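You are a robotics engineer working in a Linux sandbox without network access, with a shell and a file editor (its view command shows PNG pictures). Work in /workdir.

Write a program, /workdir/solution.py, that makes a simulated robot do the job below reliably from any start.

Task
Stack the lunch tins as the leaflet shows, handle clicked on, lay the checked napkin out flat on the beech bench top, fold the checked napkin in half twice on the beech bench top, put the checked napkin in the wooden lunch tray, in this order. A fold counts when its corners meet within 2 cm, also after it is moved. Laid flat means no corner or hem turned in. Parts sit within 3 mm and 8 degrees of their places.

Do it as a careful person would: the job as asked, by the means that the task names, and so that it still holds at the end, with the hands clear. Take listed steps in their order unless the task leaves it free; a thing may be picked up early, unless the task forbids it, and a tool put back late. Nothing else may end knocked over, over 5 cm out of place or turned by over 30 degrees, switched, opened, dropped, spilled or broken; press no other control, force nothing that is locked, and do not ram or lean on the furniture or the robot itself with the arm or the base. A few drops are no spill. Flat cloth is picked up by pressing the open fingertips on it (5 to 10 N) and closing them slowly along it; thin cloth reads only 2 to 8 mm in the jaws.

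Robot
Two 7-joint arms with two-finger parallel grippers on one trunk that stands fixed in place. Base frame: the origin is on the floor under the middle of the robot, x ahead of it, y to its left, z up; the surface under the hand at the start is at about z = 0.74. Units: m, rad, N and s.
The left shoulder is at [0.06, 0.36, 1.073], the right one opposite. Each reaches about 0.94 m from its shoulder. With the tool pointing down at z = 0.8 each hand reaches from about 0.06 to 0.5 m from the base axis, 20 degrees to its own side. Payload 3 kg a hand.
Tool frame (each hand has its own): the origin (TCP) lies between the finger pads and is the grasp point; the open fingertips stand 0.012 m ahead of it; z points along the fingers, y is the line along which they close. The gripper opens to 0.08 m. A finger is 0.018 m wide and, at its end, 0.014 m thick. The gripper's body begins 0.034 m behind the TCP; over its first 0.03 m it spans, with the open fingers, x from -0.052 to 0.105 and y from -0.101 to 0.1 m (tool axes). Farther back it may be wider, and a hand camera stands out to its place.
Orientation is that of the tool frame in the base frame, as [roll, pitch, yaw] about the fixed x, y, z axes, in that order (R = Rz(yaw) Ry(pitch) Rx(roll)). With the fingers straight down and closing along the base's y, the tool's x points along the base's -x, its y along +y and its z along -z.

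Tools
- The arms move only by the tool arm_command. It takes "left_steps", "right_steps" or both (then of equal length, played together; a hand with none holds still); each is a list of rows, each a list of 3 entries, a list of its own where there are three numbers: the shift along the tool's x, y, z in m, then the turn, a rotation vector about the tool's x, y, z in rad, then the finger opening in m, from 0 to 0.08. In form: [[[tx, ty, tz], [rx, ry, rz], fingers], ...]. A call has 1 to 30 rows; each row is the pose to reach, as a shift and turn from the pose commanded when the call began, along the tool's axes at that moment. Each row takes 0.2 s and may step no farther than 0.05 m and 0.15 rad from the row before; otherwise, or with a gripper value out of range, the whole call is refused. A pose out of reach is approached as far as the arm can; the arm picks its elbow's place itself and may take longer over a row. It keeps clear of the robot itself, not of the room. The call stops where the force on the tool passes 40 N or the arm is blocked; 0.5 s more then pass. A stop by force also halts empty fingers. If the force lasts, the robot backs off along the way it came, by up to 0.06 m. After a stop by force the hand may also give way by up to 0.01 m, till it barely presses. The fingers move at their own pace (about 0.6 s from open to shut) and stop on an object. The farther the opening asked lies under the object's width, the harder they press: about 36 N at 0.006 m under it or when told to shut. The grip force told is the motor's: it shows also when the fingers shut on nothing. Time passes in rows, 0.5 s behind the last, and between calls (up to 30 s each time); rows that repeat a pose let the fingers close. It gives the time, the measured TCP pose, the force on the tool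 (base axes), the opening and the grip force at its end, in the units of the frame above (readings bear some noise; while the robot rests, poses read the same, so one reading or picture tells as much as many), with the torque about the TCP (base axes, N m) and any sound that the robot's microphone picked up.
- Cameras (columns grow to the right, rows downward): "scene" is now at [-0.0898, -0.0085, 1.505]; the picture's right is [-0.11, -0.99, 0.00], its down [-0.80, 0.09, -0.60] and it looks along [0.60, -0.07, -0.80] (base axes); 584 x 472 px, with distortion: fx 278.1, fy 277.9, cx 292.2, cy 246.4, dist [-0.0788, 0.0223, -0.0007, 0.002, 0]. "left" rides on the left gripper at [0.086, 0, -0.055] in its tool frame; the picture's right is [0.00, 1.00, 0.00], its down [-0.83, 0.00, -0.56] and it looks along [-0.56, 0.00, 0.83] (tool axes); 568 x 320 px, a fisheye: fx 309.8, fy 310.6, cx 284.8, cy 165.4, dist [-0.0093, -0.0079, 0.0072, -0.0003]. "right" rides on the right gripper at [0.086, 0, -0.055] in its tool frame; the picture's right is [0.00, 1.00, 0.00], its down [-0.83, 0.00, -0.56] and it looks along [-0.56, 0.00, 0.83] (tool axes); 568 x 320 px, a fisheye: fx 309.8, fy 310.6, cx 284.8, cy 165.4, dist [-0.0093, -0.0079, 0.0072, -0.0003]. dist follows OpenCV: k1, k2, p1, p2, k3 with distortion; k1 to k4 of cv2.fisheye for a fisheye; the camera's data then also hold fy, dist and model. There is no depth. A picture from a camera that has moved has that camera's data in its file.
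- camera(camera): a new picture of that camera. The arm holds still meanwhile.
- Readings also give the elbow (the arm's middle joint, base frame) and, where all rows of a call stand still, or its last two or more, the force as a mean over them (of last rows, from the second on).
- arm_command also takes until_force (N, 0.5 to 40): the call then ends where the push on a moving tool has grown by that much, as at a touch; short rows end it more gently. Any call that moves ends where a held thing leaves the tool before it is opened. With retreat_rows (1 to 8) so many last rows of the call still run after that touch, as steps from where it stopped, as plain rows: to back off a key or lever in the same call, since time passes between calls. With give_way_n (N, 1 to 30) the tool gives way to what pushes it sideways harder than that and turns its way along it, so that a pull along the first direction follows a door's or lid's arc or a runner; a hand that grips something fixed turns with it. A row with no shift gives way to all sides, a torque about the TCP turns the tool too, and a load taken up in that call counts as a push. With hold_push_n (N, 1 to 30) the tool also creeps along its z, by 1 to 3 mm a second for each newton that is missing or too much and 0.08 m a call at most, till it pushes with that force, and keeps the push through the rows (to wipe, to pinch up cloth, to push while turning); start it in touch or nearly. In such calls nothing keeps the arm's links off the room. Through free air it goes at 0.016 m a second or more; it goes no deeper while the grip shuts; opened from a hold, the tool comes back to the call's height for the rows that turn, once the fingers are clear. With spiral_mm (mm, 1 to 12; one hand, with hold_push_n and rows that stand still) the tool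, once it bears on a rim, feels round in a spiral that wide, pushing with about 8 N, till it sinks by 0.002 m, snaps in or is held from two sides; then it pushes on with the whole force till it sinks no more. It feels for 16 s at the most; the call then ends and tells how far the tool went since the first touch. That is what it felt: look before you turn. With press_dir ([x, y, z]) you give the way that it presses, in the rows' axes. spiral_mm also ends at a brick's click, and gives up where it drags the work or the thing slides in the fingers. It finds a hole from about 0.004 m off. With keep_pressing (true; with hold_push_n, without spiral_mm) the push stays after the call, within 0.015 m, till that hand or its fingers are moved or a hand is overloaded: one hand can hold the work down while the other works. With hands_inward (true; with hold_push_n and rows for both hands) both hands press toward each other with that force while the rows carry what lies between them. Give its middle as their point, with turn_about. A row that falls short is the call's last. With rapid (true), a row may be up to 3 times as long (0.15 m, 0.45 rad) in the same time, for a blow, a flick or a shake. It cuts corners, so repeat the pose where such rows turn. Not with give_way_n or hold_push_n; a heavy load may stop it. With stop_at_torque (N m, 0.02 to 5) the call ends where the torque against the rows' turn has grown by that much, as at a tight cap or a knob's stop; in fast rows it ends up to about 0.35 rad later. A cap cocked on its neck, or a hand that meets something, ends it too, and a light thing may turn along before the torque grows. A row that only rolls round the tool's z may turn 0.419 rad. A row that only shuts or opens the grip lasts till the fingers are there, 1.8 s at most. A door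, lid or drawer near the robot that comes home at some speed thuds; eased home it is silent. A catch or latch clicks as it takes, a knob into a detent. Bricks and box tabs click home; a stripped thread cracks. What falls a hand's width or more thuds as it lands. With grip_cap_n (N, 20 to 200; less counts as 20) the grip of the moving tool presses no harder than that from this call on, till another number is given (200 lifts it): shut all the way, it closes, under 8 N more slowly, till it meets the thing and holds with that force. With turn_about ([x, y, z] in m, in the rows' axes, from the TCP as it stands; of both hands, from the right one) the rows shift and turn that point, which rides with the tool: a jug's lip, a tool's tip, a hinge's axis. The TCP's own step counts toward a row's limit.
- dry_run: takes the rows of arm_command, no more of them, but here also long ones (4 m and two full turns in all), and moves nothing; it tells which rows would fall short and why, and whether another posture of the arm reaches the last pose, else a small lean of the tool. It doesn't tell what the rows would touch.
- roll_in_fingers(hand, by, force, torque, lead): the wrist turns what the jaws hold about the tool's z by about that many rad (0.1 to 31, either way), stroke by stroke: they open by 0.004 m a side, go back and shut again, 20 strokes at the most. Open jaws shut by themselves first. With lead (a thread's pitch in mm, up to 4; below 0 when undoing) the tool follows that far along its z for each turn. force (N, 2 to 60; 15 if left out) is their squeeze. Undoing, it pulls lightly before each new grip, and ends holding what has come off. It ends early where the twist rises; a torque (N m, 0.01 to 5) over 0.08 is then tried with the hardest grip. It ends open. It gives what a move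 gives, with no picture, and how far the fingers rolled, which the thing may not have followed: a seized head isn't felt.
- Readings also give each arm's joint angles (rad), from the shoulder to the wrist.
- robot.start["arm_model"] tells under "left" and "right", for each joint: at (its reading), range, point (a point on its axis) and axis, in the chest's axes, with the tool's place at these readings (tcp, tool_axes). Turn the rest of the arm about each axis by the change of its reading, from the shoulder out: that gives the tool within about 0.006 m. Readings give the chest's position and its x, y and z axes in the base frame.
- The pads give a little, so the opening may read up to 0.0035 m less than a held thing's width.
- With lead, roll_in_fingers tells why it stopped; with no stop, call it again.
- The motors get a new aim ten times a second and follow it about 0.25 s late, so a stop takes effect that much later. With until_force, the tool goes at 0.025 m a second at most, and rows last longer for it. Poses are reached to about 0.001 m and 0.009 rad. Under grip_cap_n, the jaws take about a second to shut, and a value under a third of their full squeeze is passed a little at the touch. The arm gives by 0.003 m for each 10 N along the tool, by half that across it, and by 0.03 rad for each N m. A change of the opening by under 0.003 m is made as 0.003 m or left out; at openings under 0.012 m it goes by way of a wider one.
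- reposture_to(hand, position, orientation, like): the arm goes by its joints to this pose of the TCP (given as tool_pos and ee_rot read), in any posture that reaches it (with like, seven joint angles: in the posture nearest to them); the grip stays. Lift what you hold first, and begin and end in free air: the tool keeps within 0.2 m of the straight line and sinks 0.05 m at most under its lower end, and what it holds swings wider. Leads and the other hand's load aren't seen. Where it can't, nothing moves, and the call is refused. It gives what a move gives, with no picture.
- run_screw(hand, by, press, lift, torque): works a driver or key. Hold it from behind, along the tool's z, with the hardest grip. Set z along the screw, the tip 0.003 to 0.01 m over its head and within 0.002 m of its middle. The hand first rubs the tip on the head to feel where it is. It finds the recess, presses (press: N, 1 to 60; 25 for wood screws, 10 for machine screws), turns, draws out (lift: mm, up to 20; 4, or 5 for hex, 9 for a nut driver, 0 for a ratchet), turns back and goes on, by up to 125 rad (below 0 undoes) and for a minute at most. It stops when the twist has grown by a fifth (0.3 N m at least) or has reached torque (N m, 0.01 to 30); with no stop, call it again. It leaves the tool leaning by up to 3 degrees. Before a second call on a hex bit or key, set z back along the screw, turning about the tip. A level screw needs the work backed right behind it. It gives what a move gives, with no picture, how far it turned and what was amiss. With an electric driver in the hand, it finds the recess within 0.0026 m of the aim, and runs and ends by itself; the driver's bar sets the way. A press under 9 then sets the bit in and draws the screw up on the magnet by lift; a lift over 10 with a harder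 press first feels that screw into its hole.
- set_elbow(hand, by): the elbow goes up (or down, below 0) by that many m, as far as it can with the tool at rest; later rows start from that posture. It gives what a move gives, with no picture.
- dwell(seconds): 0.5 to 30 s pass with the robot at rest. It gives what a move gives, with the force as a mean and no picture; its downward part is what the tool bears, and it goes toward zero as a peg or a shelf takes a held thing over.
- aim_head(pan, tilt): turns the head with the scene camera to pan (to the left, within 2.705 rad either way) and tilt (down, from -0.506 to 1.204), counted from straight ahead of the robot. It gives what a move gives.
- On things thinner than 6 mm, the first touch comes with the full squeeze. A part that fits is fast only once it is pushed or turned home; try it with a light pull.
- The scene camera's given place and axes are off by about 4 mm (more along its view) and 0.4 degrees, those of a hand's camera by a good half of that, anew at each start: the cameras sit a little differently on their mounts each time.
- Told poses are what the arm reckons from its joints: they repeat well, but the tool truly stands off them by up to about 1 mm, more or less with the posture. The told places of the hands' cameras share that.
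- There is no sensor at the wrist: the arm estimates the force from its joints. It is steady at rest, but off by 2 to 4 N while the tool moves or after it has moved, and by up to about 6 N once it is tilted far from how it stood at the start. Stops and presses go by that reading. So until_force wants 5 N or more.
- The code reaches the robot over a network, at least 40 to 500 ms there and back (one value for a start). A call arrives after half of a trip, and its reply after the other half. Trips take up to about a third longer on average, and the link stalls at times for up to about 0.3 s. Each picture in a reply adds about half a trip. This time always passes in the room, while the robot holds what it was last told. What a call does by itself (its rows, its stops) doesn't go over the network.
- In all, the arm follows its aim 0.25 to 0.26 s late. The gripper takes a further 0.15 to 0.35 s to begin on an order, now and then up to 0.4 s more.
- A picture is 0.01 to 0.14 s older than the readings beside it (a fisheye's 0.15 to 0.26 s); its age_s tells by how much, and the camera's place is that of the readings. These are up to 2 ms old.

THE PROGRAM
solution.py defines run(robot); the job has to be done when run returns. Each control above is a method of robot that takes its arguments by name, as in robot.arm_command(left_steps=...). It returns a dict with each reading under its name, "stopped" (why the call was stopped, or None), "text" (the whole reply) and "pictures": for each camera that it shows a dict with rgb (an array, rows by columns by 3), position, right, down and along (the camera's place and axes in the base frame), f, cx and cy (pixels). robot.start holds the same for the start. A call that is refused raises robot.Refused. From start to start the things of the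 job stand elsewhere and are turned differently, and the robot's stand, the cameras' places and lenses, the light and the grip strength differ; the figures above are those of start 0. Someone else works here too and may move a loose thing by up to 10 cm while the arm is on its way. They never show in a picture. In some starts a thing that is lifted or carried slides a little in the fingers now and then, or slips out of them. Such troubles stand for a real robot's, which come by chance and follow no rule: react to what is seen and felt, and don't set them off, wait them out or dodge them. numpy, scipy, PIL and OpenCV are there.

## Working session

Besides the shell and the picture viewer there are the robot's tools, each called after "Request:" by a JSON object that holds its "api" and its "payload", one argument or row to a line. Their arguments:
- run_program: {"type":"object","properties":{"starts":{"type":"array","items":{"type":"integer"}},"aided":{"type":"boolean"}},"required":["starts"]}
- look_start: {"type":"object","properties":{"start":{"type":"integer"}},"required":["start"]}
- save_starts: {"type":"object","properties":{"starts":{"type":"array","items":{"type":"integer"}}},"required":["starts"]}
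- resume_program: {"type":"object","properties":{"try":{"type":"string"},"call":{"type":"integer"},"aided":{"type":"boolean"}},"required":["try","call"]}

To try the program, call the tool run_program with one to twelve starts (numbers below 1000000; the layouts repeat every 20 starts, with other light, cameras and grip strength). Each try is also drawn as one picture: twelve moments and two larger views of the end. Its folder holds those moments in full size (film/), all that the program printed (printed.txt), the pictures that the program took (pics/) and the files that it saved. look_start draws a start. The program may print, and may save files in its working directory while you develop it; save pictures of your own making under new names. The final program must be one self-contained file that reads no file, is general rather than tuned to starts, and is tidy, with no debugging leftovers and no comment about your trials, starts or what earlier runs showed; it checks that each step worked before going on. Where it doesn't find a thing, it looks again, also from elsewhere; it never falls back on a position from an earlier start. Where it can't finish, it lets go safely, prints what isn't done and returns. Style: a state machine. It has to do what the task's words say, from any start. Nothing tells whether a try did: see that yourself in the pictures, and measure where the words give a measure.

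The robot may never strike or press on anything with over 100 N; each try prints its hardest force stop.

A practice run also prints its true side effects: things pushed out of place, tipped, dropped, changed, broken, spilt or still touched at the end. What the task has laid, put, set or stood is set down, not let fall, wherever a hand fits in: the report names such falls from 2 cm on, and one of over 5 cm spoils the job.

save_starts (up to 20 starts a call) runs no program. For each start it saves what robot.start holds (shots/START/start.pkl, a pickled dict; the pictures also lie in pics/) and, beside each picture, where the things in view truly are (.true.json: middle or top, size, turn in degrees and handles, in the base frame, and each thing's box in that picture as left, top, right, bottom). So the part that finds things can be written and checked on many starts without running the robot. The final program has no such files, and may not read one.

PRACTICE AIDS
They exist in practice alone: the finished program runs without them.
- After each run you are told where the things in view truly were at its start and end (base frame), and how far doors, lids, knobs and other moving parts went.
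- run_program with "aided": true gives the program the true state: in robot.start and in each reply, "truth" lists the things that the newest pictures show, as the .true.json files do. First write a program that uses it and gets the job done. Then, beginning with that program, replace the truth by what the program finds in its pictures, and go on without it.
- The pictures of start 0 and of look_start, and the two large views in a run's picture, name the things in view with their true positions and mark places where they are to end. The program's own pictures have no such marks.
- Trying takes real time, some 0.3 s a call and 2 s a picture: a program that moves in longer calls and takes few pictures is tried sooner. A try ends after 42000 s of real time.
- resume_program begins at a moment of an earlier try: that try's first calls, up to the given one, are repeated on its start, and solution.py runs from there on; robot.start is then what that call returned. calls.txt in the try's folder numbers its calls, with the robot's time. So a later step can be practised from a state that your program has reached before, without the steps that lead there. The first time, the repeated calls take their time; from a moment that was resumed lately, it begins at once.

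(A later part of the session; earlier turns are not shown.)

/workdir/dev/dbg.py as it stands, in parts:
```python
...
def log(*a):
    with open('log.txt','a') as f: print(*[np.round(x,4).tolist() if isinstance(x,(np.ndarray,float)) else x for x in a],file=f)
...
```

Request:
{"api": "run_program", "payload": {
  "starts": [0,1,3,7,8,9,10,11,13,14,16,18],
  "aided": true
}}

```text
start 0: the program ran to its end; ended at 311 s after 134 calls; force stops 3, the hardest at 84 N; side effects: none; picture: runs/010_start0/film.png
truly, at the start (base frame, m): green lunch carrier middle [0.414, 0.235, 0.831], turned -83.0 degrees; yellow enamel tin middle [0.37, 0.395, 0.774], turned -83.0 degrees; red enamel tin middle [0.499, 0.41, 0.774], turned -83.0 degrees; white enamel lid middle [0.543, 0.25, 0.767], turned -83.0 degrees; wooden carrier handle middle [0.596, 0.414, 0.76], turned -83.0 degrees; checked napkin middle [0.49, -0.081, 0.77], its own corners [[0.524, -0.099, 0.741], [0.477, -0.206, 0.741], [0.551, -0.085, 0.786], [0.416, 0.056, 0.768]], 20% lying open; beech bench top top [0.63, -0.08, 0.74], turned -90.0 degrees; lunch tray top [0.397, -0.402, 0.745], turned -100.0 degrees; brown prep board middle [0.474, 0.325, 0.746], turned -83.0 degrees; lunch tins leaflet middle [0.859, 0.248, 0.873], turned -88.0 degrees; oblong dish middle [0.66, -0.51, 0.75], turned -90.0 degrees; olive soap middle [0.74, -0.51, 0.754], turned -90.0 degrees; wooden lunch tray middle [0.397, -0.402, 0.755], turned -100.0 degrees
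truly, at the end (base frame, m): green lunch carrier middle [0.414, 0.235, 0.831], turned -83.0 degrees; yellow enamel tin middle [0.37, 0.395, 0.774], turned -83.0 degrees; red enamel tin middle [0.499, 0.41, 0.774], turned -83.0 degrees; white enamel lid middle [0.543, 0.25, 0.767], turned -83.0 degrees; wooden carrier handle middle [0.596, 0.414, 0.76], turned -83.0 degrees; checked napkin middle [0.442, -0.195, 0.747], its own corners [[0.636, -0.32, 0.749], [0.519, -0.22, 0.742], [0.331, -0.01, 0.741], [0.304, -0.339, 0.741]], 60% lying open; beech bench top top [0.63, -0.08, 0.74], turned -90.0 degrees; lunch tray top [0.421, -0.548, 0.745], turned -90.0 degrees; brown prep board middle [0.474, 0.325, 0.746], turned -83.0 degrees
not flat

start 1: the program ran to its end; ended at 180 s after 75 calls; force stops 1, the hardest at 49 N; side effects: none; picture: runs/010_start1/film.png
truly, at the start (base frame, m): green lunch carrier middle [0.41, 0.26, 0.831], turned -91.0 degrees; yellow enamel tin middle [0.387, 0.424, 0.774], turned -91.0 degrees; red enamel tin middle [0.517, 0.422, 0.774], turned -91.0 degrees; white enamel lid middle [0.54, 0.258, 0.767], turned -91.0 degrees; wooden carrier handle middle [0.614, 0.414, 0.76], turned -91.0 degrees; checked napkin middle [0.54, -0.031, 0.77], its own corners [[0.574, -0.049, 0.741], [0.527, -0.156, 0.741], [0.601, -0.035, 0.786], [0.466, 0.106, 0.768]], 20% lying open; beech bench top top [0.68, -0.03, 0.74], turned -90.0 degrees; lunch tray top [0.461, -0.307, 0.745], turned -91.0 degrees; wooden lunch tray middle [0.461, -0.307, 0.755], turned -91.0 degrees; brown prep board middle [0.481, 0.341, 0.746], turned -91.0 degrees; oblong dish middle [0.71, -0.46, 0.75], turned -90.0 degrees
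truly, at the end (base frame, m): green lunch carrier middle [0.41, 0.26, 0.831], turned -91.0 degrees; yellow enamel tin middle [0.387, 0.424, 0.774], turned -91.0 degrees; red enamel tin middle [0.517, 0.422, 0.774], turned -91.0 degrees; white enamel lid middle [0.54, 0.258, 0.767], turned -91.0 degrees; wooden carrier handle middle [0.614, 0.414, 0.76], turned -91.0 degrees; checked napkin middle [0.617, -0.114, 0.745], its own corners [[0.713, 0.029, 0.759], [0.675, -0.281, 0.741], [0.432, -0.262, 0.741], [0.498, 0.049, 0.757]], 74% lying open; beech bench top top [0.68, -0.03, 0.74], turned -90.0 degrees; lunch tray top [0.469, -0.5, 0.745], turned -90.0 degrees; oblong dish middle [0.71, -0.46, 0.75], turned -90.0 degrees; olive soap middle [0.79, -0.46, 0.754], turned -90.0 degrees; wooden lunch tray middle [0.469, -0.5, 0.755], turned -90.0 degrees; lunch tins leaflet middle [0.884, 0.343, 0.873], turned -85.0 degrees; brown prep board middle [0.481, 0.341, 0.746], turned -91.0 degrees
not flat

start 3: the program ran to its end; ended at 205 s after 77 calls; force stops 1, the hardest at 53 N; side effects: none; picture: runs/010_start3/film.png
truly, at the start (base frame, m): green lunch carrier middle [0.406, 0.277, 0.831], turned -100.0 degrees; yellow enamel tin middle [0.41, 0.442, 0.774], turned -100.0 degrees; red enamel tin middle [0.538, 0.42, 0.774], turned -100.0 degrees; white enamel lid middle [0.534, 0.254, 0.767], turned -100.0 degrees; wooden carrier handle middle [0.632, 0.397, 0.76], turned -100.0 degrees; checked napkin middle [0.54, -0.031, 0.77], its own corners [[0.574, -0.049, 0.741], [0.527, -0.156, 0.741], [0.601, -0.035, 0.786], [0.466, 0.106, 0.768]], 20% lying open; beech bench top top [0.68, -0.03, 0.74], turned -90.0 degrees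; lunch tray top [0.459, -0.394, 0.745], turned -98.0 degrees; brown prep board middle [0.489, 0.345, 0.746], turned -100.0 degrees; wooden lunch tray middle [0.459, -0.394, 0.755], turned -98.0 degrees; oblong dish middle [0.71, -0.46, 0.75], turned -90.0 degrees; olive soap middle [0.79, -0.46, 0.754], turned -90.0 degrees; lunch tins leaflet middle [0.916, 0.236, 0.873], turned -101.0 degrees
truly, at the end (base frame, m): green lunch carrier middle [0.406, 0.277, 0.831], turned -100.0 degrees; yellow enamel tin middle [0.41, 0.442, 0.774], turned -100.0 degrees; red enamel tin middle [0.538, 0.42, 0.774], turned -100.0 degrees; white enamel lid middle [0.534, 0.254, 0.767], turned -100.0 degrees; wooden carrier handle middle [0.632, 0.397, 0.76], turned -100.0 degrees; checked napkin middle [0.46, -0.005, 0.749], its own corners [[0.392, 0.022, 0.742], [0.437, 0.003, 0.745], [0.426, 0.058, 0.776], [0.432, 0.024, 0.741]], 22% lying open; beech bench top top [0.68, -0.03, 0.74], turned -90.0 degrees; lunch tray top [0.471, -0.505, 0.745], turned -90.0 degrees; wooden lunch tray middle [0.471, -0.505, 0.755], turned -90.0 degrees; brown prep board middle [0.489, 0.345, 0.746], turned -100.0 degrees; oblong dish middle [0.71, -0.46, 0.75], turned -90.0 degrees; olive soap middle [0.79, -0.46, 0.754], turned -90.0 degrees
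done

start 7: the program ran to its end; ended at 199 s after 80 calls; force stops 2, the hardest at 65 N; side effects: none; picture: runs/010_start7/film.png
truly, at the start (base frame, m): green lunch carrier middle [0.422, 0.166, 0.831], turned -94.0 degrees; yellow enamel tin middle [0.407, 0.331, 0.774], turned -94.0 degrees; red enamel tin middle [0.537, 0.323, 0.774], turned -94.0 degrees; white enamel lid middle [0.551, 0.158, 0.767], turned -94.0 degrees; wooden carrier handle middle [0.648, 0.299, 0.76], turned -94.0 degrees; checked napkin middle [0.54, -0.131, 0.77], its own corners [[0.574, -0.149, 0.741], [0.527, -0.256, 0.741], [0.601, -0.135, 0.786], [0.466, 0.006, 0.768]], 20% lying open; beech bench top top [0.68, -0.13, 0.74], turned -90.0 degrees; lunch tray top [0.44, -0.491, 0.745], turned -82.0 degrees; brown prep board middle [0.497, 0.243, 0.746], turned -94.0 degrees; lunch tins leaflet middle [0.949, 0.153, 0.873], turned -92.0 degrees; wooden lunch tray middle [0.44, -0.491, 0.755], turned -82.0 degrees; oblong dish middle [0.71, -0.56, 0.75], turned -90.0 degrees
truly, at the end (base frame, m): green lunch carrier middle [0.422, 0.166, 0.831], turned -94.0 degrees; yellow enamel tin middle [0.407, 0.331, 0.774], turned -94.0 degrees; red enamel tin middle [0.537, 0.323, 0.774], turned -94.0 degrees; white enamel lid middle [0.551, 0.158, 0.767], turned -94.0 degrees; wooden carrier handle middle [0.648, 0.299, 0.76], turned -94.0 degrees; checked napkin middle [0.443, -0.213, 0.744], its own corners [[0.639, -0.335, 0.741], [0.362, -0.37, 0.741], [0.449, -0.071, 0.741], [0.471, -0.071, 0.742]], 62% lying open; beech bench top top [0.68, -0.13, 0.74], turned -90.0 degrees; wooden lunch tray middle [0.47, -0.598, 0.755], turned -90.0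 degrees; brown prep board middle [0.497, 0.243, 0.746], turned -94.0 degrees; oblong dish middle [0.71, -0.56, 0.75], turned -90.0 degrees
not flat

start 8: the program crashed; ended at 104 s after 38 calls; force stops 0; side effects: none; picture: runs/010_start8/film.png
truly, at the start (base frame, m): green lunch carrier middle [0.478, 0.193, 0.831], turned -96.0 degrees; yellow enamel tin middle [0.47, 0.358, 0.774], turned -96.0 degrees; red enamel tin middle [0.599, 0.345, 0.774], turned -96.0 degrees; white enamel lid middle [0.608, 0.18, 0.767], turned -96.0 degrees; wooden carrier handle middle [0.695, 0.328, 0.76], turned -96.0 degrees; checked napkin middle [0.59, -0.131, 0.77], its own corners [[0.624, -0.149, 0.741], [0.577, -0.256, 0.741], [0.651, -0.135, 0.786], [0.516, 0.006, 0.768]], 20% lying open; beech bench top top [0.73, -0.13, 0.74], turned -90.0 degrees; lunch tray top [0.497, -0.469, 0.745], turned -92.0 degrees; brown prep board middle [0.556, 0.267, 0.746], turned -96.0 degrees; wooden lunch tray middle [0.497, -0.469, 0.755], turned -92.0 degrees; oblong dish middle [0.76, -0.56, 0.75], turned -90.0 degrees
truly, at the end (base frame, m): green lunch carrier middle [0.478, 0.193, 0.831], turned -96.0 degrees; yellow enamel tin middle [0.47, 0.358, 0.774], turned -96.0 degrees; red enamel tin middle [0.599, 0.345, 0.774], turned -96.0 degrees; white enamel lid middle [0.608, 0.18, 0.767], turned -96.0 degrees; wooden carrier handle middle [0.695, 0.328, 0.76], turned -96.0 degrees; checked napkin middle [0.483, -0.21, 0.749], its own corners [[0.543, -0.108, 0.741], [0.628, -0.37, 0.743], [0.401, -0.364, 0.741], [0.391, -0.103, 0.769]], 55% lying open; beech bench top top [0.73, -0.13, 0.74], turned -90.0 degrees; lunch tray top [0.52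, -0.6, 0.745], turned -90.0 degrees; wooden lunch tray middle [0.52, -0.6, 0.755], turned -90.0 degrees; brown prep board middle [0.556, 0.267, 0.746], turned -96.0 degrees; oblong dish middle [0.76, -0.56, 0.75], turned -90.0 degrees
Traceback (most recent call last):
  File "solution.py", line 528, in run
    if fresh: unfold()
              ~~~~~~^^
  File "solution.py", line 508, in unfold
    lay(-1,True)
    ~~~^^^^^^^^^
  File "solution.py", line 470, in lay
    release(HANDS,['plain','sweep'][V//2%2],{h:vec(s,0) for h in HANDS})
    ~~~~~~~^^^^^^^^^^^^^^^^^^^^^^^^^^^^^^^^^^^^^^^^^^^^^^^^^^^^^^^^^^^^^
  File "solution.py", line 450, in release
    a.follow({h:[a.pose[h].but(opening=g),a.pose[h].but(opening=g).shifted(z=0.02),a.pose[h].but(opening=g).shifted(z=0.1)] for h in hands})
    ~~~~~~~~^^^^^^^^^^^^^^^^^^^^^^^^^^^^^^^^^^^^^^^^^^^^^^^^^^^^^^^^^^^^^^^^^^^^^^^^^^^^^^^^^^^^^^^^^^^^^^^^^^^^^^^^^^^^^^^^^^^^^^^^^^^^^^^^
  File "solution.py", line 275, in follow
    raise Trouble(f"the {hand} hand fell short")
<run_path>.Trouble: the left hand fell short

During handling of the above exception, another exception occurred:

Traceback (most recent call last):
  File "solution.py", line 538, in run
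    log('TROUBLE',e); letgo(); fresh=True
                      ~~~~~^^
  File "solution.py", line 524, in letgo
    a.play(a.rows({h:[a.pose[h].at_height(min(a.pose[h].point[2],0.86)) if a.width(h)>0.0012 and a.width(h)<0.02 else a.pose[h]] for h in HANDS},0.2)); release(HANDS)
                                                                                                                                                        ~~~~~~~^^^^^^^
  File "solution.py", line 450, in release
    a.follow({h:[a.pose[h].but(opening=g),a.pose[h].but(opening=g).shifted(z=0.02),a.pose[h].but(opening=g).shifted(z=0.1)] for h in hands})
    ~~~~~~~~^^^^^^^^^^^^^^^^^^^^^^^^^^^^^^^^^^^^^^^^^^^^^^^^^^^^^^^^^^^^^^^^^^^^^^^^^^^^^^^^^^^^^^^^^^^^^^^^^^^^^^^^^^^^^^^^^^^^^^^^^^^^^^^^
  File "solution.py", line 275, in follow
    raise Trouble(f"the {hand} hand fell short")
<run_path>.Trouble: the left hand fell short

start 9: the program ran to its end; ended at 195 s after 79 calls; force stops 1, the hardest at 63 N; side effects: none; picture: runs/010_start9/film.png
truly, at the start (base frame, m): green lunch carrier middle [0.504, 0.162, 0.831], turned -74.0 degrees; yellow enamel tin middle [0.435, 0.313, 0.774], turned -74.0 degrees; red enamel tin middle [0.559, 0.349, 0.774], turned -74.0 degrees; white enamel lid middle [0.629, 0.199, 0.767], turned -74.0 degrees; wooden carrier handle middle [0.654, 0.37, 0.76], turned -74.0 degrees; checked napkin middle [0.59, -0.131, 0.77], its own corners [[0.624, -0.149, 0.741], [0.577, -0.256, 0.741], [0.651, -0.135, 0.786], [0.516, 0.006, 0.768]], 20% lying open; beech bench top top [0.73, -0.13, 0.74], turned -90.0 degrees; lunch tray top [0.511, -0.401, 0.745], turned -96.0 degrees; brown prep board middle [0.549, 0.261, 0.746], turned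 -74.0 degrees; wooden lunch tray middle [0.511, -0.401, 0.755], turned -96.0 degrees; lunch tins leaflet middle [0.944, 0.223, 0.873], turned -77.0 degrees; oblong dish middle [0.76, -0.56, 0.75], turned -90.0 degrees; olive soap middle [0.84, -0.56, 0.754], turned -90.0 degrees
truly, at the end (base frame, m): green lunch carrier middle [0.504, 0.162, 0.831], turned -74.0 degrees; yellow enamel tin middle [0.435, 0.313, 0.774], turned -74.0 degrees; red enamel tin middle [0.559, 0.349, 0.774], turned -74.0 degrees; white enamel lid middle [0.629, 0.199, 0.767], turned -74.0 degrees; wooden carrier handle middle [0.654, 0.37, 0.76], turned -74.0 degrees; checked napkin middle [0.499, -0.437, 0.76], its own corners [[0.507, -0.461, 0.741], [0.463, -0.635, 0.749], [0.531, -0.382, 0.741], [0.417, -0.311, 0.76]], 27% lying open; beech bench top top [0.73, -0.13, 0.74], turned -90.0 degrees; lunch tray top [0.52, -0.599, 0.745], turned -90.0 degrees; wooden lunch tray middle [0.52, -0.599, 0.755], turned -90.0 degrees; oblong dish middle [0.76, -0.56, 0.75], turned -90.0 degrees; olive soap middle [0.84, -0.56, 0.754], turned -90.0 degrees
not flat

start 10: the program crashed; ended at 157 s after 65 calls; force stops 0; side effects: none; picture: runs/010_start10/film.png
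truly, at the start (base frame, m): green lunch carrier middle [0.339, 0.278, 0.831], turned -87.0 degrees; yellow enamel tin middle [0.305, 0.441, 0.774], turned -87.0 degrees; red enamel tin middle [0.435, 0.448, 0.774], turned -87.0 degrees; white enamel lid middle [0.468, 0.285, 0.767], turned -87.0 degrees; wooden carrier handle middle [0.554, 0.426, 0.76], turned -92.0 degrees; checked napkin middle [0.44, -0.031, 0.77], its own corners [[0.474, -0.049, 0.741], [0.427, -0.156, 0.741], [0.501, -0.035, 0.786], [0.366, 0.106, 0.768]], 20% lying open; beech bench top top [0.58, -0.03, 0.74], turned -90.0 degrees; lunch tray top [0.359, -0.342, 0.745], turned -98.0 degrees; brown prep board middle [0.404, 0.364, 0.746], turned -87.0 degrees; lunch tins leaflet middle [0.776, 0.318, 0.873], turned -79.0 degrees; wooden lunch tray middle [0.359, -0.342, 0.755], turned -98.0 degrees; oblong dish middle [0.61, -0.46, 0.75], turned -90.0 degrees; olive soap middle [0.69, -0.46, 0.754], turned -90.0 degrees
truly, at the end (base frame, m): green lunch carrier middle [0.339, 0.278, 0.831], turned -87.0 degrees; yellow enamel tin middle [0.305, 0.441, 0.774], turned -87.0 degrees; white enamel lid middle [0.468, 0.285, 0.767], turned -87.0 degrees; wooden carrier handle middle [0.554, 0.426, 0.76], turned -92.0 degrees; checked napkin middle [0.348, -0.106, 0.744], its own corners [[0.224, -0.319, 0.741], [0.555, -0.218, 0.746], [0.391, 0.064, 0.741], [0.278, -0.025, 0.741]], 78% lying open; beech bench top top [0.58, -0.03, 0.74], turned -90.0 degrees; lunch tray top [0.37, -0.498, 0.745], turned -90.0 degrees; wooden lunch tray middle [0.37, -0.498, 0.755], turned -90.0 degrees; brown prep board middle [0.404, 0.364, 0.746], turned -87.0 degrees; oblong dish middle [0.61,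 -0.46, 0.75], turned -90.0 degrees
Traceback (most recent call last):
  File "solution.py", line 535, in run
    if pinch({h:at_hem(h,K[sx,h],vec(0,-SIDE[h])) for h in HANDS}): lay(sx)
       ~~~~~^^^^^^^^^^^^^^^^^^^^^^^^^^^^^^^^^^^^^^^^^^^^^^^^^^^^^^
  File "solution.py", line 425, in pinch
    a.follow({h:[g.shifted(z=0.08),g.shifted(z=0.03),g.shifted(z=0.011),g] for h,g in grips.items()},ease=3)
    ~~~~~~~~^^^^^^^^^^^^^^^^^^^^^^^^^^^^^^^^^^^^^^^^^^^^^^^^^^^^^^^^^^^^^^^^^^^^^^^^^^^^^^^^^^^^^^^^^^^^^^^^
  File "solution.py", line 275, in follow
    raise Trouble(f"the {hand} hand fell short")
<run_path>.Trouble: the left hand fell short

During handling of the above exception, another exception occurred:

Traceback (most recent call last):
  File "solution.py", line 538, in run
    log('TROUBLE',e); letgo(); fresh=True
                      ~~~~~^^
  File "solution.py", line 524, in letgo
    a.play(a.rows({h:[a.pose[h].at_height(min(a.pose[h].point[2],0.86)) if a.width(h)>0.0012 and a.width(h)<0.02 else a.pose[h]] for h in HANDS},0.2)); release(HANDS)
                                                                                                                                                        ~~~~~~~^^^^^^^
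  File "solution.py", line 450, in release
    a.follow({h:[a.pose[h].but(opening=g),a.pose[h].but(opening=g).shifted(z=0.02),a.pose[h].but(opening=g).shifted(z=0.1)] for h in hands})
    ~~~~~~~~^^^^^^^^^^^^^^^^^^^^^^^^^^^^^^^^^^^^^^^^^^^^^^^^^^^^^^^^^^^^^^^^^^^^^^^^^^^^^^^^^^^^^^^^^^^^^^^^^^^^^^^^^^^^^^^^^^^^^^^^^^^^^^^^
  File "solution.py", line 275, in follow
    raise Trouble(f"the {hand} hand fell short")
<run_path>.Trouble: the right hand fell short

start 11: the program ran to its end; ended at 200 s after 84 calls; force stops 6, the hardest at 88 N; side effects: none; picture: runs/010_start11/film.png
truly, at the start (base frame, m): green lunch carrier middle [0.381, 0.25, 0.831], turned -92.0 degrees; yellow enamel tin middle [0.363, 0.415, 0.774], turned -92.0 degrees; red enamel tin middle [0.493, 0.41, 0.774], turned -92.0 degrees; white enamel lid middle [0.511, 0.245, 0.767], turned -92.0 degrees; wooden carrier handle middle [0.589, 0.399, 0.76], turned -92.0 degrees; checked napkin middle [0.49, -0.081, 0.77], its own corners [[0.524, -0.099, 0.741], [0.477, -0.206, 0.741], [0.551, -0.085, 0.786], [0.416, 0.056, 0.768]], 20% lying open; beech bench top top [0.63, -0.08, 0.74], turned -90.0 degrees; lunch tray top [0.439, -0.404, 0.745], turned -75.0 degrees; lunch tins leaflet middle [0.787, 0.247, 0.873], turned -106.0 degrees; wooden lunch tray middle [0.439, -0.404, 0.755], turned -75.0 degrees; oblong dish middle [0.66, -0.51, 0.75], turned -90.0 degrees; olive soap middle [0.74, -0.51, 0.754], turned -90.0 degrees; brown prep board middle [0.455, 0.329, 0.746], turned -92.0 degrees
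truly, at the end (base frame, m): green lunch carrier middle [0.381, 0.25, 0.831], turned -92.0 degrees; yellow enamel tin middle [0.363, 0.415, 0.774], turned -92.0 degrees; red enamel tin middle [0.493, 0.41, 0.774], turned -92.0 degrees; white enamel lid middle [0.511, 0.245, 0.767], turned -92.0 degrees; checked napkin middle [0.43, -0.178, 0.742], its own corners [[0.604, -0.009, 0.741], [0.574, -0.341, 0.741], [0.248, -0.34, 0.741], [0.3, -0.028, 0.741]], 90% lying open; beech bench top top [0.63, -0.08, 0.74], turned -90.0 degrees; wooden lunch tray middle [0.42, -0.55, 0.755], turned -90.0 degrees; brown prep board middle [0.455, 0.329, 0.746], turned -92.0 degrees; oblong dish middle [0.66, -0.51, 0.75], turned -90.0 degrees
not flat

start 13: the program ran to its end; ended at 348 s after 147 calls; force stops 5, the hardest at 50 N; side effects: none; picture: runs/010_start13/film.png
truly, at the start (base frame, m): green lunch carrier middle [0.367, 0.26, 0.831], turned -93.0 degrees; yellow enamel tin middle [0.352, 0.425, 0.774], turned -93.0 degrees; red enamel tin middle [0.481, 0.418, 0.774], turned -93.0 degrees; white enamel lid middle [0.497, 0.253, 0.767], turned -93.0 degrees; wooden carrier handle middle [0.578, 0.406, 0.76], turned -93.0 degrees; checked napkin middle [0.49, -0.081, 0.77], its own corners [[0.524, -0.099, 0.741], [0.477, -0.206, 0.741], [0.551, -0.085, 0.786], [0.416, 0.056, 0.768]], 20% lying open; beech bench top top [0.63, -0.08, 0.74], turned -90.0 degrees; lunch tray top [0.4, -0.443, 0.745], turned -86.0 degrees; brown prep board middle [0.442, 0.338, 0.746], turned -93.0 degrees; lunch tins leaflet middle [0.807, 0.283, 0.873], turned -93.0 degrees; wooden lunch tray middle [0.4, -0.443, 0.755], turned -86.0 degrees
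truly, at the end (base frame, m): green lunch carrier middle [0.367, 0.26, 0.831], turned -93.0 degrees; yellow enamel tin middle [0.352, 0.425, 0.774], turned -93.0 degrees; red enamel tin middle [0.481, 0.418, 0.774], turned -93.0 degrees; white enamel lid middle [0.497, 0.253, 0.767], turned -93.0 degrees; wooden carrier handle middle [0.578, 0.406, 0.76], turned -93.0 degrees; checked napkin middle [0.576, -0.009, 0.753], its own corners [[0.567, -0.049, 0.754], [0.492, 0.01, 0.742], [0.653, 0.052, 0.741], [0.465, -0.061, 0.741]], 27% lying open; beech bench top top [0.63, -0.08, 0.74], turned -90.0 degrees; lunch tray top [0.42, -0.545, 0.745], turned -90.0 degrees; lunch tins leaflet middle [0.807, 0.283, 0.873], turned -93.0 degrees; brown prep board middle [0.442, 0.338, 0.746], turned -93.0 degrees
not flat

start 14: the program ran to its end; ended at 364 s after 123 calls; force stops 3, the hardest at 78 N; side effects: none; picture: runs/010_start14/film.png
truly, at the start (base frame, m): green lunch carrier middle [0.425, 0.258, 0.831], turned -90.0 degrees; yellow enamel tin middle [0.4, 0.422, 0.774], turned -90.0 degrees; red enamel tin middle [0.53, 0.422, 0.774], turned -90.0 degrees; white enamel lid middle [0.555, 0.258, 0.767], turned -90.0 degrees; wooden carrier handle middle [0.654, 0.326, 0.76], turned 104.0 degrees; checked napkin middle [0.54, -0.031, 0.77], its own corners [[0.574, -0.049, 0.741], [0.527, -0.156, 0.741], [0.601, -0.035, 0.786], [0.466, 0.106, 0.768]], 20% lying open; beech bench top top [0.68, -0.03, 0.74], turned -90.0 degrees; lunch tray top [0.459, -0.387, 0.745], turned -98.0 degrees; brown prep board middle [0.495, 0.34, 0.746], turned -90.0 degrees; wooden lunch tray middle [0.459, -0.387, 0.755], turned -98.0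 degrees; lunch tins leaflet middle [0.899, 0.214, 0.873], turned -87.0 degrees; oblong dish middle [0.71, -0.46, 0.75], turned -90.0 degrees; olive soap middle [0.79, -0.46, 0.754], turned -90.0 degrees
truly, at the end (base frame, m): green lunch carrier middle [0.425, 0.258, 0.831], turned -90.0 degrees; yellow enamel tin middle [0.4, 0.422, 0.774], turned -90.0 degrees; red enamel tin middle [0.53, 0.422, 0.774], turned -90.0 degrees; white enamel lid middle [0.555, 0.258, 0.767], turned -90.0 degrees; wooden carrier handle middle [0.654, 0.326, 0.76], turned 104.0 degrees; checked napkin middle [0.767, -0.053, 0.759], its own corners [[0.751, -0.114, 0.741], [0.743, -0.178, 0.741], [0.811, 0.007, 0.741], [0.851, 0.019, 0.833]], 30% lying open; beech bench top top [0.68, -0.03, 0.74], turned -90.0 degrees; lunch tray top [0.471, -0.499, 0.745], turned -90.0 degrees; lunch tins leaflet middle [0.899, 0.214, 0.873], turned -87.0 degrees; olive soap middle [0.79, -0.46, 0.754], turned -90.0 degrees
not flat

start 16: the program crashed; ended at 120 s after 55 calls; force stops 4, the hardest at 73 N; side effects: none; picture: runs/010_start16/film.png
truly, at the start (base frame, m): green lunch carrier middle [0.47, 0.163, 0.831], turned -89.0 degrees; yellow enamel tin middle [0.442, 0.326, 0.774], turned -89.0 degrees; red enamel tin middle [0.572, 0.328, 0.774], turned -89.0 degrees; white enamel lid middle [0.6, 0.165, 0.767], turned -89.0 degrees; wooden carrier handle middle [0.669, 0.323, 0.76], turned -89.0 degrees; checked napkin middle [0.603, -0.111, 0.766], its own corners [[0.625, -0.138, 0.741], [0.563, -0.227, 0.743], [0.643, -0.166, 0.746], [0.608, 0.007, 0.741]], 18% lying open; beech bench top top [0.73, -0.13, 0.74], turned -90.0 degrees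; lunch tray top [0.524, -0.388, 0.745], turned -66.0 degrees; wooden lunch tray middle [0.524, -0.388, 0.755], turned -66.0 degrees; brown prep board middle [0.538, 0.246, 0.746], turned -89.0 degrees; oblong dish middle [0.76, -0.56, 0.75], turned -90.0 degrees; lunch tins leaflet middle [0.966, 0.115, 0.873], turned -81.0 degrees; olive soap middle [0.84, -0.56, 0.754], turned -90.0 degrees
truly, at the end (base frame, m): green lunch carrier middle [0.475, 0.216, 0.831], turned -88.0 degrees; yellow enamel tin middle [0.442, 0.326, 0.774], turned -89.0 degrees; red enamel tin middle [0.572, 0.328, 0.774], turned -89.0 degrees; white enamel lid middle [0.6, 0.165, 0.767], turned -89.0 degrees; wooden carrier handle middle [0.669, 0.323, 0.76], turned -89.0 degrees; checked napkin middle [0.461, -0.188, 0.739], its own corners [[0.589, -0.132, 0.758], [0.675, -0.3, 0.741], [0.337, -0.385, 0.741], [0.306, -0.078, 0.693]], 75% lying open; beech bench top top [0.73, -0.13, 0.74], turned -90.0 degrees; lunch tray top [0.52, -0.599, 0.745], turned -90.0 degrees; lunch tins leaflet middle [0.966, 0.115, 0.873], turned -81.0 degrees
Traceback (most recent call last):
  File "solution.py", line 535, in run
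    if pinch({h:at_hem(h,K[sx,h],vec(0,-SIDE[h])) for h in HANDS}): lay(sx)
                                                                    ~~~^^^^
  File "solution.py", line 468, in lay
    if min(a.width(h) for h in HANDS)<0.0012: raise Trouble('slipped')
                                              ^^^^^^^^^^^^^^^^^^^^^^^^
<run_path>.Trouble: slipped

During handling of the above exception, another exception occurred:

Traceback (most recent call last):
  File "solution.py", line 538, in run
    log('TROUBLE',e); letgo(); fresh=True
                      ~~~~~^^
  File "solution.py", line 524, in letgo
    a.play(a.rows({h:[a.pose[h].at_height(min(a.pose[h].point[2],0.86)) if a.width(h)>0.0012 and a.width(h)<0.02 else a.pose[h]] for h in HANDS},0.2)); release(HANDS)
                                                                                                                                                        ~~~~~~~^^^^^^^
  File "solution.py", line 450, in release
    a.follow({h:[a.pose[h].but(opening=g),a.pose[h].but(opening=g).shifted(z=0.02),a.pose[h].but(opening=g).shifted(z=0.1)] for h in hands})
    ~~~~~~~~^^^^^^^^^^^^^^^^^^^^^^^^^^^^^^^^^^^^^^^^^^^^^^^^^^^^^^^^^^^^^^^^^^^^^^^^^^^^^^^^^^^^^^^^^^^^^^^^^^^^^^^^^^^^^^^^^^^^^^^^^^^^^^^^
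  File "solution.py", line 275, in follow
    raise Trouble(f"the {hand} hand fell short")
<run_path>.Trouble: the left hand fell short

start 18: the program crashed; ended at 199 s after 81 calls; force stops 0; side effects: none; picture: runs/010_start18/film.png
truly, at the start (base frame, m): green lunch carrier middle [0.38, 0.133, 0.831], turned -99.0 degrees; yellow enamel tin middle [0.38, 0.299, 0.774], turned -99.0 degrees; red enamel tin middle [0.508, 0.279, 0.774], turned -99.0 degrees; white enamel lid middle [0.508, 0.113, 0.767], turned -99.0 degrees; wooden carrier handle middle [0.603, 0.257, 0.76], turned -99.0 degrees; checked napkin middle [0.49, -0.181, 0.77], its own corners [[0.524, -0.199, 0.741], [0.477, -0.306, 0.741], [0.551, -0.185, 0.786], [0.416, -0.044, 0.768]], 20% lying open; beech bench top top [0.63, -0.18, 0.74], turned -90.0 degrees; lunch tray top [0.387, -0.536, 0.745], turned -95.0 degrees; brown prep board middle [0.461, 0.203, 0.746], turned -99.0 degrees; wooden lunch tray middle [0.387, -0.536, 0.755], turned -95.0 degrees; lunch tins leaflet middle [0.874, 0.17, 0.873], turned -93.0 degrees
truly, at the end (base frame, m): green lunch carrier middle [0.38, 0.133, 0.831], turned -99.0 degrees; white enamel lid middle [0.508, 0.113, 0.767], turned -99.0 degrees; wooden carrier handle middle [0.603, 0.257, 0.76], turned -99.0 degrees; checked napkin middle [0.45, -0.505, 0.759], its own corners [[0.464, -0.397, 0.741], [0.49, -0.618, 0.746], [0.438, -0.476, 0.741], [0.485, -0.635, 0.746]], 26% lying open; beech bench top top [0.63, -0.18, 0.74], turned -90.0 degrees; lunch tray top [0.421, -0.648, 0.745], turned -90.0 degrees; wooden lunch tray middle [0.421, -0.648, 0.755], turned -90.0 degrees; oblong dish middle [0.66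, -0.61, 0.75], turned -90.0 degrees; olive soap middle [0.74, -0.61, 0.754], turned -90.0 degrees
Traceback (most recent call last):
  File "solution.py", line 528, in run
    if fresh: unfold()
              ~~~~~~^^
  File "solution.py", line 492, in unfold
    if pinch({'left':[at_hem('left',k,vec(-1,0)),at_hem('left',k,vec(1,0)),at_corner('left',k,0.031,0.07)][style]}): break
       ~~~~~^^^^^^^^^^^^^^^^^^^^^^^^^^^^^^^^^^^^^^^^^^^^^^^^^^^^^^^^^^^^^^^^^^^^^^^^^^^^^^^^^^^^^^^^^^^^^^^^^^^^^^^
  File "solution.py", line 425, in pinch
    a.follow({h:[g.shifted(z=0.08),g.shifted(z=0.03),g.shifted(z=0.011),g] for h,g in grips.items()},ease=3)
    ~~~~~~~~^^^^^^^^^^^^^^^^^^^^^^^^^^^^^^^^^^^^^^^^^^^^^^^^^^^^^^^^^^^^^^^^^^^^^^^^^^^^^^^^^^^^^^^^^^^^^^^^
  File "solution.py", line 275, in follow
    raise Trouble(f"the {hand} hand fell short")
<run_path>.Trouble: the left hand fell short

During handling of the above exception, another exception occurred:

Traceback (most recent call last):
  File "solution.py", line 538, in run
    log('TROUBLE',e); letgo(); fresh=True
                      ~~~~~^^
  File "solution.py", line 524, in letgo
    a.play(a.rows({h:[a.pose[h].at_height(min(a.pose[h].point[2],0.86)) if a.width(h)>0.0012 and a.width(h)<0.02 else a.pose[h]] for h in HANDS},0.2)); release(HANDS)
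                                                                                                                                                        ~~~~~~~^^^^^^^
  File "solution.py", line 450, in release
    a.follow({h:[a.pose[h].but(opening=g),a.pose[h].but(opening=g).shifted(z=0.02),a.pose[h].but(opening=g).shifted(z=0.1)] for h in hands})
    ~~~~~~~~^^^^^^^^^^^^^^^^^^^^^^^^^^^^^^^^^^^^^^^^^^^^^^^^^^^^^^^^^^^^^^^^^^^^^^^^^^^^^^^^^^^^^^^^^^^^^^^^^^^^^^^^^^^^^^^^^^^^^^^^^^^^^^^^
  File "solution.py", line 275, in follow
    raise Trouble(f"the {hand} hand fell short")
<run_path>.Trouble: the left hand fell short
```

```bash
cd /workdir
for s in 0 1 3; do echo == $s; cut -c1-190 runs/010_start$s/log.txt; done
```

```text
== 0
V 0 [0.5, -0.18]
   [6 t=11.9] unfold open 0.20 top 0.825 [[524,-99,0],[477,-206,0],[551,-85,45],[416,56,27]]
first [0.4901, -0.2068] 1.3265 0.034 0.07
  pinch dt 6.4 [1.6] [('right', 0.0038, 0.753, 8.5, 0.0)] -> [0.0026]
hang w 0.08 0.0026
   [11 t=27.3] snap open 0.13 top 1.258 [[452,46,242],[454,-42,472],[411,-39,221],[520,56,108]]
   [14 t=33.5] tip open 0.37 top 0.906 [[451,-279,0],[454,-474,114],[453,-334,0],[544,-165,13]]
tip [0.5523, -0.1635] 1.5903 0.0013 0
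  pinch dt 2.0 [0.3] [('left', 0.0013, 0.7541, 10.0, 0.0)] -> [0.0013]
diag w 0.0013 0.0026
   [19 t=43.5] snap open 0.21 top 1.054 [[351,-237,55],[350,-398,263],[314,-209,50],[348,18,287]]
   [23 t=51.6] apex open 0.42 top 0.780 [[454,-241,1],[624,-412,0],[399,-202,0],[608,14,33]]
apex [0.4, -0.2024] 1.5482 0
  pinch dt 2.6 [1.6] [('right', 0.0077, 0.7531, 12.1, 0.0)] -> [0.0074]
edge w 0.0013 0.0074
   [29 t=63.4] snap open 0.13 top 1.111 [[773,-38,23],[729,-360,39],[730,-354,357],[729,-31,363]]
   [31 t=68.2] stopped in row 1 (right hand): the force on the tool passed its limit at 60 N (the reading
TROUBLE stopped in row 1 (right hand): the force on the tool passed its limit at 60 N (the readings are from after the stop); the commanded pose is now the measured one
   [35 t=75.0] unfold open 0.96 top 0.759 [[669,-25,0],[641,-377,6],[306,-346,0],[326,-16,15]]
first [0.3067, -0.3505] 1.615 0.034 0.07
   [37 t=80.6] stopped in row 5 (right hand): the force on the tool passed its limit at 84 N (the reading
  pinch dt 1.9 [1.3] [('right', 0.0198, 0.7571, 1.3, 0.48)] -> [0.0016]
hang w 0.08 0.0016
   [40 t=86.1] snap open 0.10 top 1.252 [[477,22,59],[415,-23,202],[446,-57,483],[408,24,204]]
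   [43 t=93.7] tip open 0.31 top 0.892 [[468,-103,0],[476,-267,4],[445,-485,121],[424,-268,3]]
tip [0.4505, -0.0966] 1.3819 0.001 0
  pinch dt 2.3 [0.9] [('left', 0.007, 0.7545, 9.3, 0.0)] -> [0.0022]
diag w 0.0022 0.0016
   [48 t=103.5] snap open 0.15 top 1.044 [[355,29,257],[336,-156,69],[344,-410,269],[333,-180,50]]
   [52 t=112.1] apex open 0.50 top 0.791 [[621,26,8],[431,-156,0],[623,-409,0],[397,-182,11]]
apex [0.3973, -0.1833] 1.7456 0
  pinch dt 3.0 [0.8] [('right', 0.0019, 0.7534, 3.3, 0.0)] -> [0.0019]
edge w 0.0022 0.0019
   [58 t=124.1] snap open 0.12 top 1.116 [[738,-21,327],[692,5,95],[727,-335,58],[717,-342,348]]
   [60 t=128.7] stopped in row 1 (right hand): the force on the tool passed its limit at 67 N (the reading
TROUBLE stopped in row 1 (right hand): the force on the tool passed its limit at 67 N (the readings are from after the stop); the commanded pose is now the measured one
   [64 t=134.8] unfold open 0.86 top 0.764 [[334,-7,0],[528,-54,2],[624,-352,0],[300,-348,0]]
first [0.623, -0.3522] 1.5294 0.034 0.07
  pinch dt 6.4 [0.2] [('right', 0.0026, 0.7529, 9.3, 0.0)] -> [0.0026]
hang w 0.08 0.0026
   [69 t=151.7] snap open 0.09 top 1.258 [[437,-26,65],[460,0,199],[450,-60,517],[448,-43,205]]
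   [72 t=157.9] tip open 0.30 top 0.900 [[416,-168,1],[458,-235,0],[447,-491,159],[425,-271,3]]
tip [0.3843, -0.1492] 1.7642 0.0028 0
  pinch dt 6.4 [2.6] [('left', 0.0019, 0.7556, 9.4, 0.0)] -> [0.0]
   [77 t=171.6] tip open 0.30 top 0.900 [[406,-162,0],[451,-231,0],[447,-491,159],[420,-270,3]]
tip [0.3728, -0.1489] 1.726 0.0011 1
  pinch dt 6.4 [11.5] [('left', 0.001, 0.7556, 9.2, 0.0)] -> [0.0006]
   [82 t=186.2] tip open 0.30 top 0.900 [[410,-161,0],[452,-232,0],[447,-491,159],[420,-270,4]]
tip [0.3731, -0.1501] 1.7121 0.0012 2
  pinch dt 6.4 [6.7] [('left', 0.0045, 0.7543, 9.0, 0.0)] -> [0.0042]
diag w 0.0042 0.0022
   [87 t=198.9] snap open 0.15 top 1.050 [[352,-12,200],[370,-63,211],[348,-396,297],[371,-81,173]]
   [91 t=207.8] apex open 0.17 top 0.797 [[549,-9,1],[593,-46,0],[493,-153,18],[543,-66,3]]
TROUBLE min() iterable argument is empty
   [95 t=214.0] unfold open 0.20 top 0.791 [[549,-10,0],[593,-46,0],[493,-152,18],[543,-66,4]]
first [0.6748, -0.1127] 1.9785 0.034 0.07
  pinch dt 6.4 [10.0] [('right', 0.0074, 0.7556, 9.0, 0.0)] -> [0.0029]
hang w 0.08 0.0026
   [100 t=230.2] snap open 0.10 top 1.269 [[445,-62,281],[450,-24,406],[496,29,354],[476,-73,400]]
   [103 t=237.8] tip open 0.11 top 0.909 [[443,-399,45],[450,-452,47],[481,-378,6],[474,-489,36]]
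TROUBLE max() iterable argument is empty
   [107 t=246.7] unfold open 0.19 top 0.830 [[448,-408,52],[433,-454,33],[496,-356,12],[479,-489,5]]
first [0.39, -0.4924] 0.7477 0.034 0.07
  pinch dt 6.4 [23.0] [('right', 0.0045, 0.7599, 11.5, 0.0)] -> [0.0022]
hang w 0.08 0.0022
   [112 t=262.1] snap open 0.12 top 1.270 [[418,-34,482],[451,-29,508],[419,53,231],[429,35,311]]
   [115 t=268.1] tip open 0.21 top 0.909 [[434,-462,119],[450,-458,146],[441,-218,2],[418,-396,0]]
tip [0.4535, -0.2266] 0.9808 0.0014 0
  pinch dt 2.0 [7.6] [('left', 0.0019, 0.7546, 7.7, 0.0)] -> [0.0019]
diag w 0.0019 0.0019
   [120 t=276.6] snap open 0.16 top 1.045 [[324,-379,275],[326,-315,267],[341,35,265],[292,-248,136]]
   [124 t=284.7] apex open 0.30 top 0.797 [[623,-324,9],[531,-155,29],[609,46,8],[456,-180,0]]
apex [0.4589, -0.1862] 1.7627 0
  pinch dt 6.4 [1.5] [('right', 0.0026, 0.753, 9.5, 0.0)] -> [0.0019]
edge w 0.0019 0.0019
   [130 t=300.3] snap open 0.14 top 1.126 [[785,-302,66],[737,-218,183],[726,-2,337],[728,-341,341]]
   [134 t=310.7] run open 0.60 top 0.776 [[636,-320,8],[519,-220,1],[331,-10,0],[304,-339,0]]
square 0.580 {(-1, 'left'): ([0.335, -0.063], 56), (-1, 'right'): ([0.304, -0.343], 97), (1, 'left'): ([0.605, -0.137], 108), (1, 'right'): ([0.636, -0.32], 87)}
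== 1
V 1 [0.55, -0.13]
   [6 t=13.1] unfold open 0.20 top 0.825 [[574,-49,0],[527,-156,0],[601,-35,45],[466,106,27]]
first [0.5254, -0.1551] 1.6829 0.04 0.08
  pinch dt 3.8 [-0.5] [('right', 0.0024, 0.7539, 9.9, 0.0)] -> [0.0024]
hang w 0.08 0.0024
   [11 t=25.9] snap open 0.15 top 1.263 [[496,-13,258],[485,-2,509],[541,56,228],[461,124,117]]
   [14 t=32.3] tip open 0.27 top 0.906 [[502,-313,1],[481,-433,149],[544,-227,0],[445,-98,11]]
tip [0.4462, -0.0978] 1.6222 0.0022 0
  pinch dt 4.2 [1.0] [('left', 0.0016, 0.7538, 8.6, 0.0)] -> [0.0016]
diag w 0.0016 0.0024
   [19 t=42.6] snap open 0.16 top 1.048 [[398,-124,104],[382,-356,299],[357,-109,98],[376,69,225]]
   [23 t=50.5] apex open 0.43 top 0.789 [[487,-109,0],[659,-300,8],[455,-101,10],[640,106,2]]
apex [0.4439, -0.099] 1.2803 0
  pinch dt 6.4 [3.9] [('right', 0.0018, 0.7543, 7.8, 0.0)] -> [0.0018]
   [28 t=66.1] stopped in row 6 (right hand): the force on the tool changed by as much as was asked; the 
  taut 0.3119 [-1.8, -4.1, -0.5] [-0.7, 3.3, 0.7] 0.0016 0.0018 True
edge w 0.0016 0.0018
   [29 t=66.1] snap open 0.13 top 1.111 [[776,5,92],[792,-226,52],[781,-287,356],[761,6,292]]
   [33 t=76.7] run open 0.72 top 0.778 [[584,35,0],[694,-220,2],[359,-288,2],[421,3,0]]
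square 0.763 {(-1, 'left'): ([0.402, 0.041], 121), (-1, 'right'): ([0.347, -0.287], 68), (1, 'left'): ([0.624, 0.067], 121), (1, 'right'): ([0.689, -0.221], 85)}
relay -1
   [35 t=83.6] stopped in row 3 (right hand): the force on the tool passed its limit at 49 N (the reading
  pinch dt 1.2 [1.4, 0.7] [('left', 0.036, 0.7553, 1.7, 0.0), ('right', 0.0356, 0.7557, 2.5, 0.24)] -> [0.002, 0.0]
   [40 t=92.3] run open 0.74 top 0.774 [[585,37,0],[695,-220,2],[357,-288,0],[424,6,0]]
square 0.790 {(-1, 'left'): ([0.39, 0.064], 96), (-1, 'right'): ([0.344, -0.289], 74), (1, 'left'): ([0.619, 0.073], 115), (1, 'right'): ([0.69, -0.221], 84)}
relay -1
  pinch dt 2.8 [0.6, 1.5] [('left', 0.0064, 0.7546, 9.2, 0.0), ('right', 0.0018, 0.7557, 12.4, 0.28)] -> [0.0028, 0.0018]
edge w 0.0028 0.0018
   [46 t=107.4] snap open 0.14 top 1.124 [[746,83,143],[789,-212,43],[779,-286,355],[779,-1,317]]
   [50 t=116.7] run open 0.73 top 0.769 [[539,88,0],[693,-209,3],[364,-293,0],[420,-5,0]]
square 0.771 {(-1, 'left'): ([0.353, 0.039], 108), (-1, 'right'): ([0.355, -0.298], 74), (1, 'left'): ([0.57, 0.102], 85), (1, 'right'): ([0.685, -0.211], 90)}
relay 1
  pinch dt 2.1 [6.3, 4.9] [('left', 0.0, 0.754, 8.1, 0.0), ('right', 0.0018, 0.7541, 10.1, 0.0)] -> [0.0, 0.0018]
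   [57 t=133.0] run open 0.75 top 0.764 [[545,90,0],[704,-208,0],[383,-307,0],[423,-6,0]]
square 0.788 {(-1, 'left'): ([0.358, 0.038], 106), (-1, 'right'): ([0.373, -0.314], 70), (1, 'left'): ([0.575, 0.095], 101), (1, 'right'): ([0.698, -0.209], 89)}
relay 1
  pinch dt 6.4 [6.8, 6.1] [('left', 0.0018, 0.754, 8.5, 0.0), ('right', 0.0024, 0.754, 7.7, 0.0)] -> [0.0018, 0.0024]
edge w 0.0018 0.0024
   [63 t=150.3] snap open 0.13 top 1.115 [[332,46,314],[324,-305,340],[310,-271,62],[296,49,114]]
   [67 t=160.0] run open 0.77 top 0.773 [[673,35,0],[705,-286,0],[419,-271,0],[496,33,3]]
square 0.802 {(-1, 'left'): ([0.541, 0.059], 140), (-1, 'right'): ([0.42, -0.267], 105), (1, 'left'): ([0.701, 0.053], 90), (1, 'right'): ([0.733, -0.294], 86)}
relay 1
  pinch dt 2.0 [7.5, 8.2] [('left', 0.0032, 0.7582, 13.4, 0.0), ('right', 0.0016, 0.7548, 9.9, 0.0)] -> [0.0032, 0.0016]
edge w 0.0032 0.0016
   [73 t=173.5] snap open 0.13 top 1.124 [[320,25,366],[313,-269,326],[312,-259,74],[331,51,148]]
== 3
V 2 [0.55, -0.13]
   [6 t=14.1] unfold open 0.20 top 0.825 [[574,-49,0],[527,-156,0],[601,-35,45],[466,106,27]]
first [0.5272, -0.1573] 1.6065 0.03 0.06
  pinch dt 6.7 [3.2] [('right', 0.0024, 0.7535, 9.4, 0.0)] -> [0.0024]
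hang w 0.0799 0.0024
   [11 t=31.7] snap open 0.14 top 1.249 [[468,2,196],[491,0,508],[542,-29,208],[491,80,62]]
   [14 t=39.8] tip open 0.42 top 0.891 [[480,-204,0],[489,-430,150],[527,-264,0],[512,-22,17]]
tip [0.5454, -0.0106] 1.085 0.0049 0
  pinch dt 2.5 [3.7] [('left', 0.0017, 0.7538, 9.6, 0.0)] -> [0.0017]
diag w 0.0017 0.0024
   [19 t=52.0] snap open 0.21 top 1.042 [[416,-119,61],[389,-355,300],[359,-163,28],[412,59,288]]
   [23 t=60.9] apex open 0.47 top 0.787 [[515,-120,12],[663,-355,18],[403,-160,0],[667,56,31]]
apex [0.4088, -0.1626] 1.6175 0
  pinch dt 3.3 [2.2] [('right', 0.002, 0.7534, 6.7, 0.0)] -> [0.002]
edge w 0.0017 0.002
   [29 t=75.3] snap open 0.14 top 1.118 [[773,34,55],[759,-305,58],[777,-303,339],[797,6,377]]
   [33 t=87.0] run open 0.89 top 0.773 [[684,28,12],[666,-322,0],[344,-296,0],[339,20,6]]
square 0.880 {(-1, 'left'): ([0.342, 0.012], 90), (-1, 'right'): ([0.345, -0.305], 70), (1, 'left'): ([0.684, 0.021], 95), (1, 'right'): ([0.663, -0.319], 93)}
relay 1
  pinch dt 3.3 [4.6, 4.2] [('left', 0.0014, 0.7535, 9.2, 0.0), ('right', 0.002, 0.7534, 10.8, 0.0)] -> [0.0014, 0.002]
edge w 0.0014 0.002
   [39 t=103.3] snap open 0.11 top 1.115 [[320,50,357],[329,-302,342],[310,-311,54],[272,27,47]]
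   [43 t=115.0] run open 0.98 top 0.750 [[736,50,0],[766,-296,0],[411,-315,4],[398,35,7]]
square 0.975 {(-1, 'left'): ([0.401, 0.025], 97), (-1, 'right'): ([0.415, -0.317], 91), (1, 'left'): ([0.739, 0.041], 100), (1, 'right'): ([0.761, -0.299], 90)}
  pinch dt 3.1 [8.3, 5.9] [('left', 0.002, 0.7534, 7.8, 0.0), ('right', 0.002, 0.7534, 7.0, 0.0)] -> [0.002, 0.002]
fold1 1 0.002 sweep
fold1held w 0.002 0.002
   [48 t=129.1] snap open 0.47 top 0.771 [[406,36,7],[433,-312,1],[440,-316,0],[428,35,0]]
   [51 t=139.9] run open 0.55 top 0.756 [[397,36,3],[402,-313,7],[440,-316,0],[428,35,0]]
square 0.532 {(-1, 'left'): ([0.372, 0.029], 94), (-1, 'right'): ([0.365, -0.315], 82), (1, 'left'): ([0.549, 0.043], 80), (1, 'right'): ([0.561, -0.314], 89)}
fold2 2
   [53 t=145.2] stopped in row 2 (right hand): the force on the tool passed its limit at 53 N (the reading
  pinch dt 1.3 [1.7] [('right', 0.0598, 0.7532, 1.7, 0.0)] -> [0.0]
fold2pinched w 0.0799 0.0
   [55 t=147.0] snap open 0.55 top 0.756 [[397,36,3],[402,-313,7],[440,-316,0],[428,35,0]]
   [59 t=154.3] run open 0.55 top 0.756 [[397,36,3],[402,-313,7],[440,-316,0],[428,35,0]]
square 0.532 {(-1, 'left'): ([0.372, 0.029], 95), (-1, 'right'): ([0.365, -0.315], 82), (1, 'left'): ([0.55, 0.042], 83), (1, 'right'): ([0.562, -0.314], 89)}
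fold2 3
  pinch dt 6.6 [2.1] [('right', 0.0051, 0.7542, 9.4, 0.0)] -> [0.0031]
fold2pinched w 0.0799 0.0031
   [63 t=168.5] snap open 0.45 top 0.805 [[397,22,1],[452,-312,28],[463,-305,39],[433,26,0]]
fold2held w 0.0799 0.0031
   [65 t=172.6] snap open 0.21 top 0.783 [[394,22,1],[448,-15,11],[458,11,17],[434,23,-1]]
   [68 t=180.7] run open 0.23 top 0.796 [[394,22,1],[437,1,8],[437,59,43],[434,24,-1]]
square 0.224 {(-1, 'left'): ([0.458, 0.097], 99), (-1, 'right'): ([0.382, -0.091], 92), (1, 'left'): ([0.554, 0.026], 123), (1, 'right'): ([0.555, -0.095], 87)}
transfer 2
  pinch dt 2.5 [12.6] [('right', 0.0, 0.7627, 0.8, 0.0)] -> [0.0]
carrypinched w 0.0799 0.0
   [72 t=190.1] snap open 0.22 top 0.794 [[392,22,1],[437,3,4],[426,58,35],[432,24,0]]
inheld w 0.0799 0.0
   [74 t=197.0] snap open 0.22 top 0.794 [[392,22,1],[437,3,4],[426,58,35],[432,24,0]]
   [77 t=204.4] run open 0.22 top 0.794 [[392,22,1],[437,3,4],[426,58,35],[432,24,0]]
```

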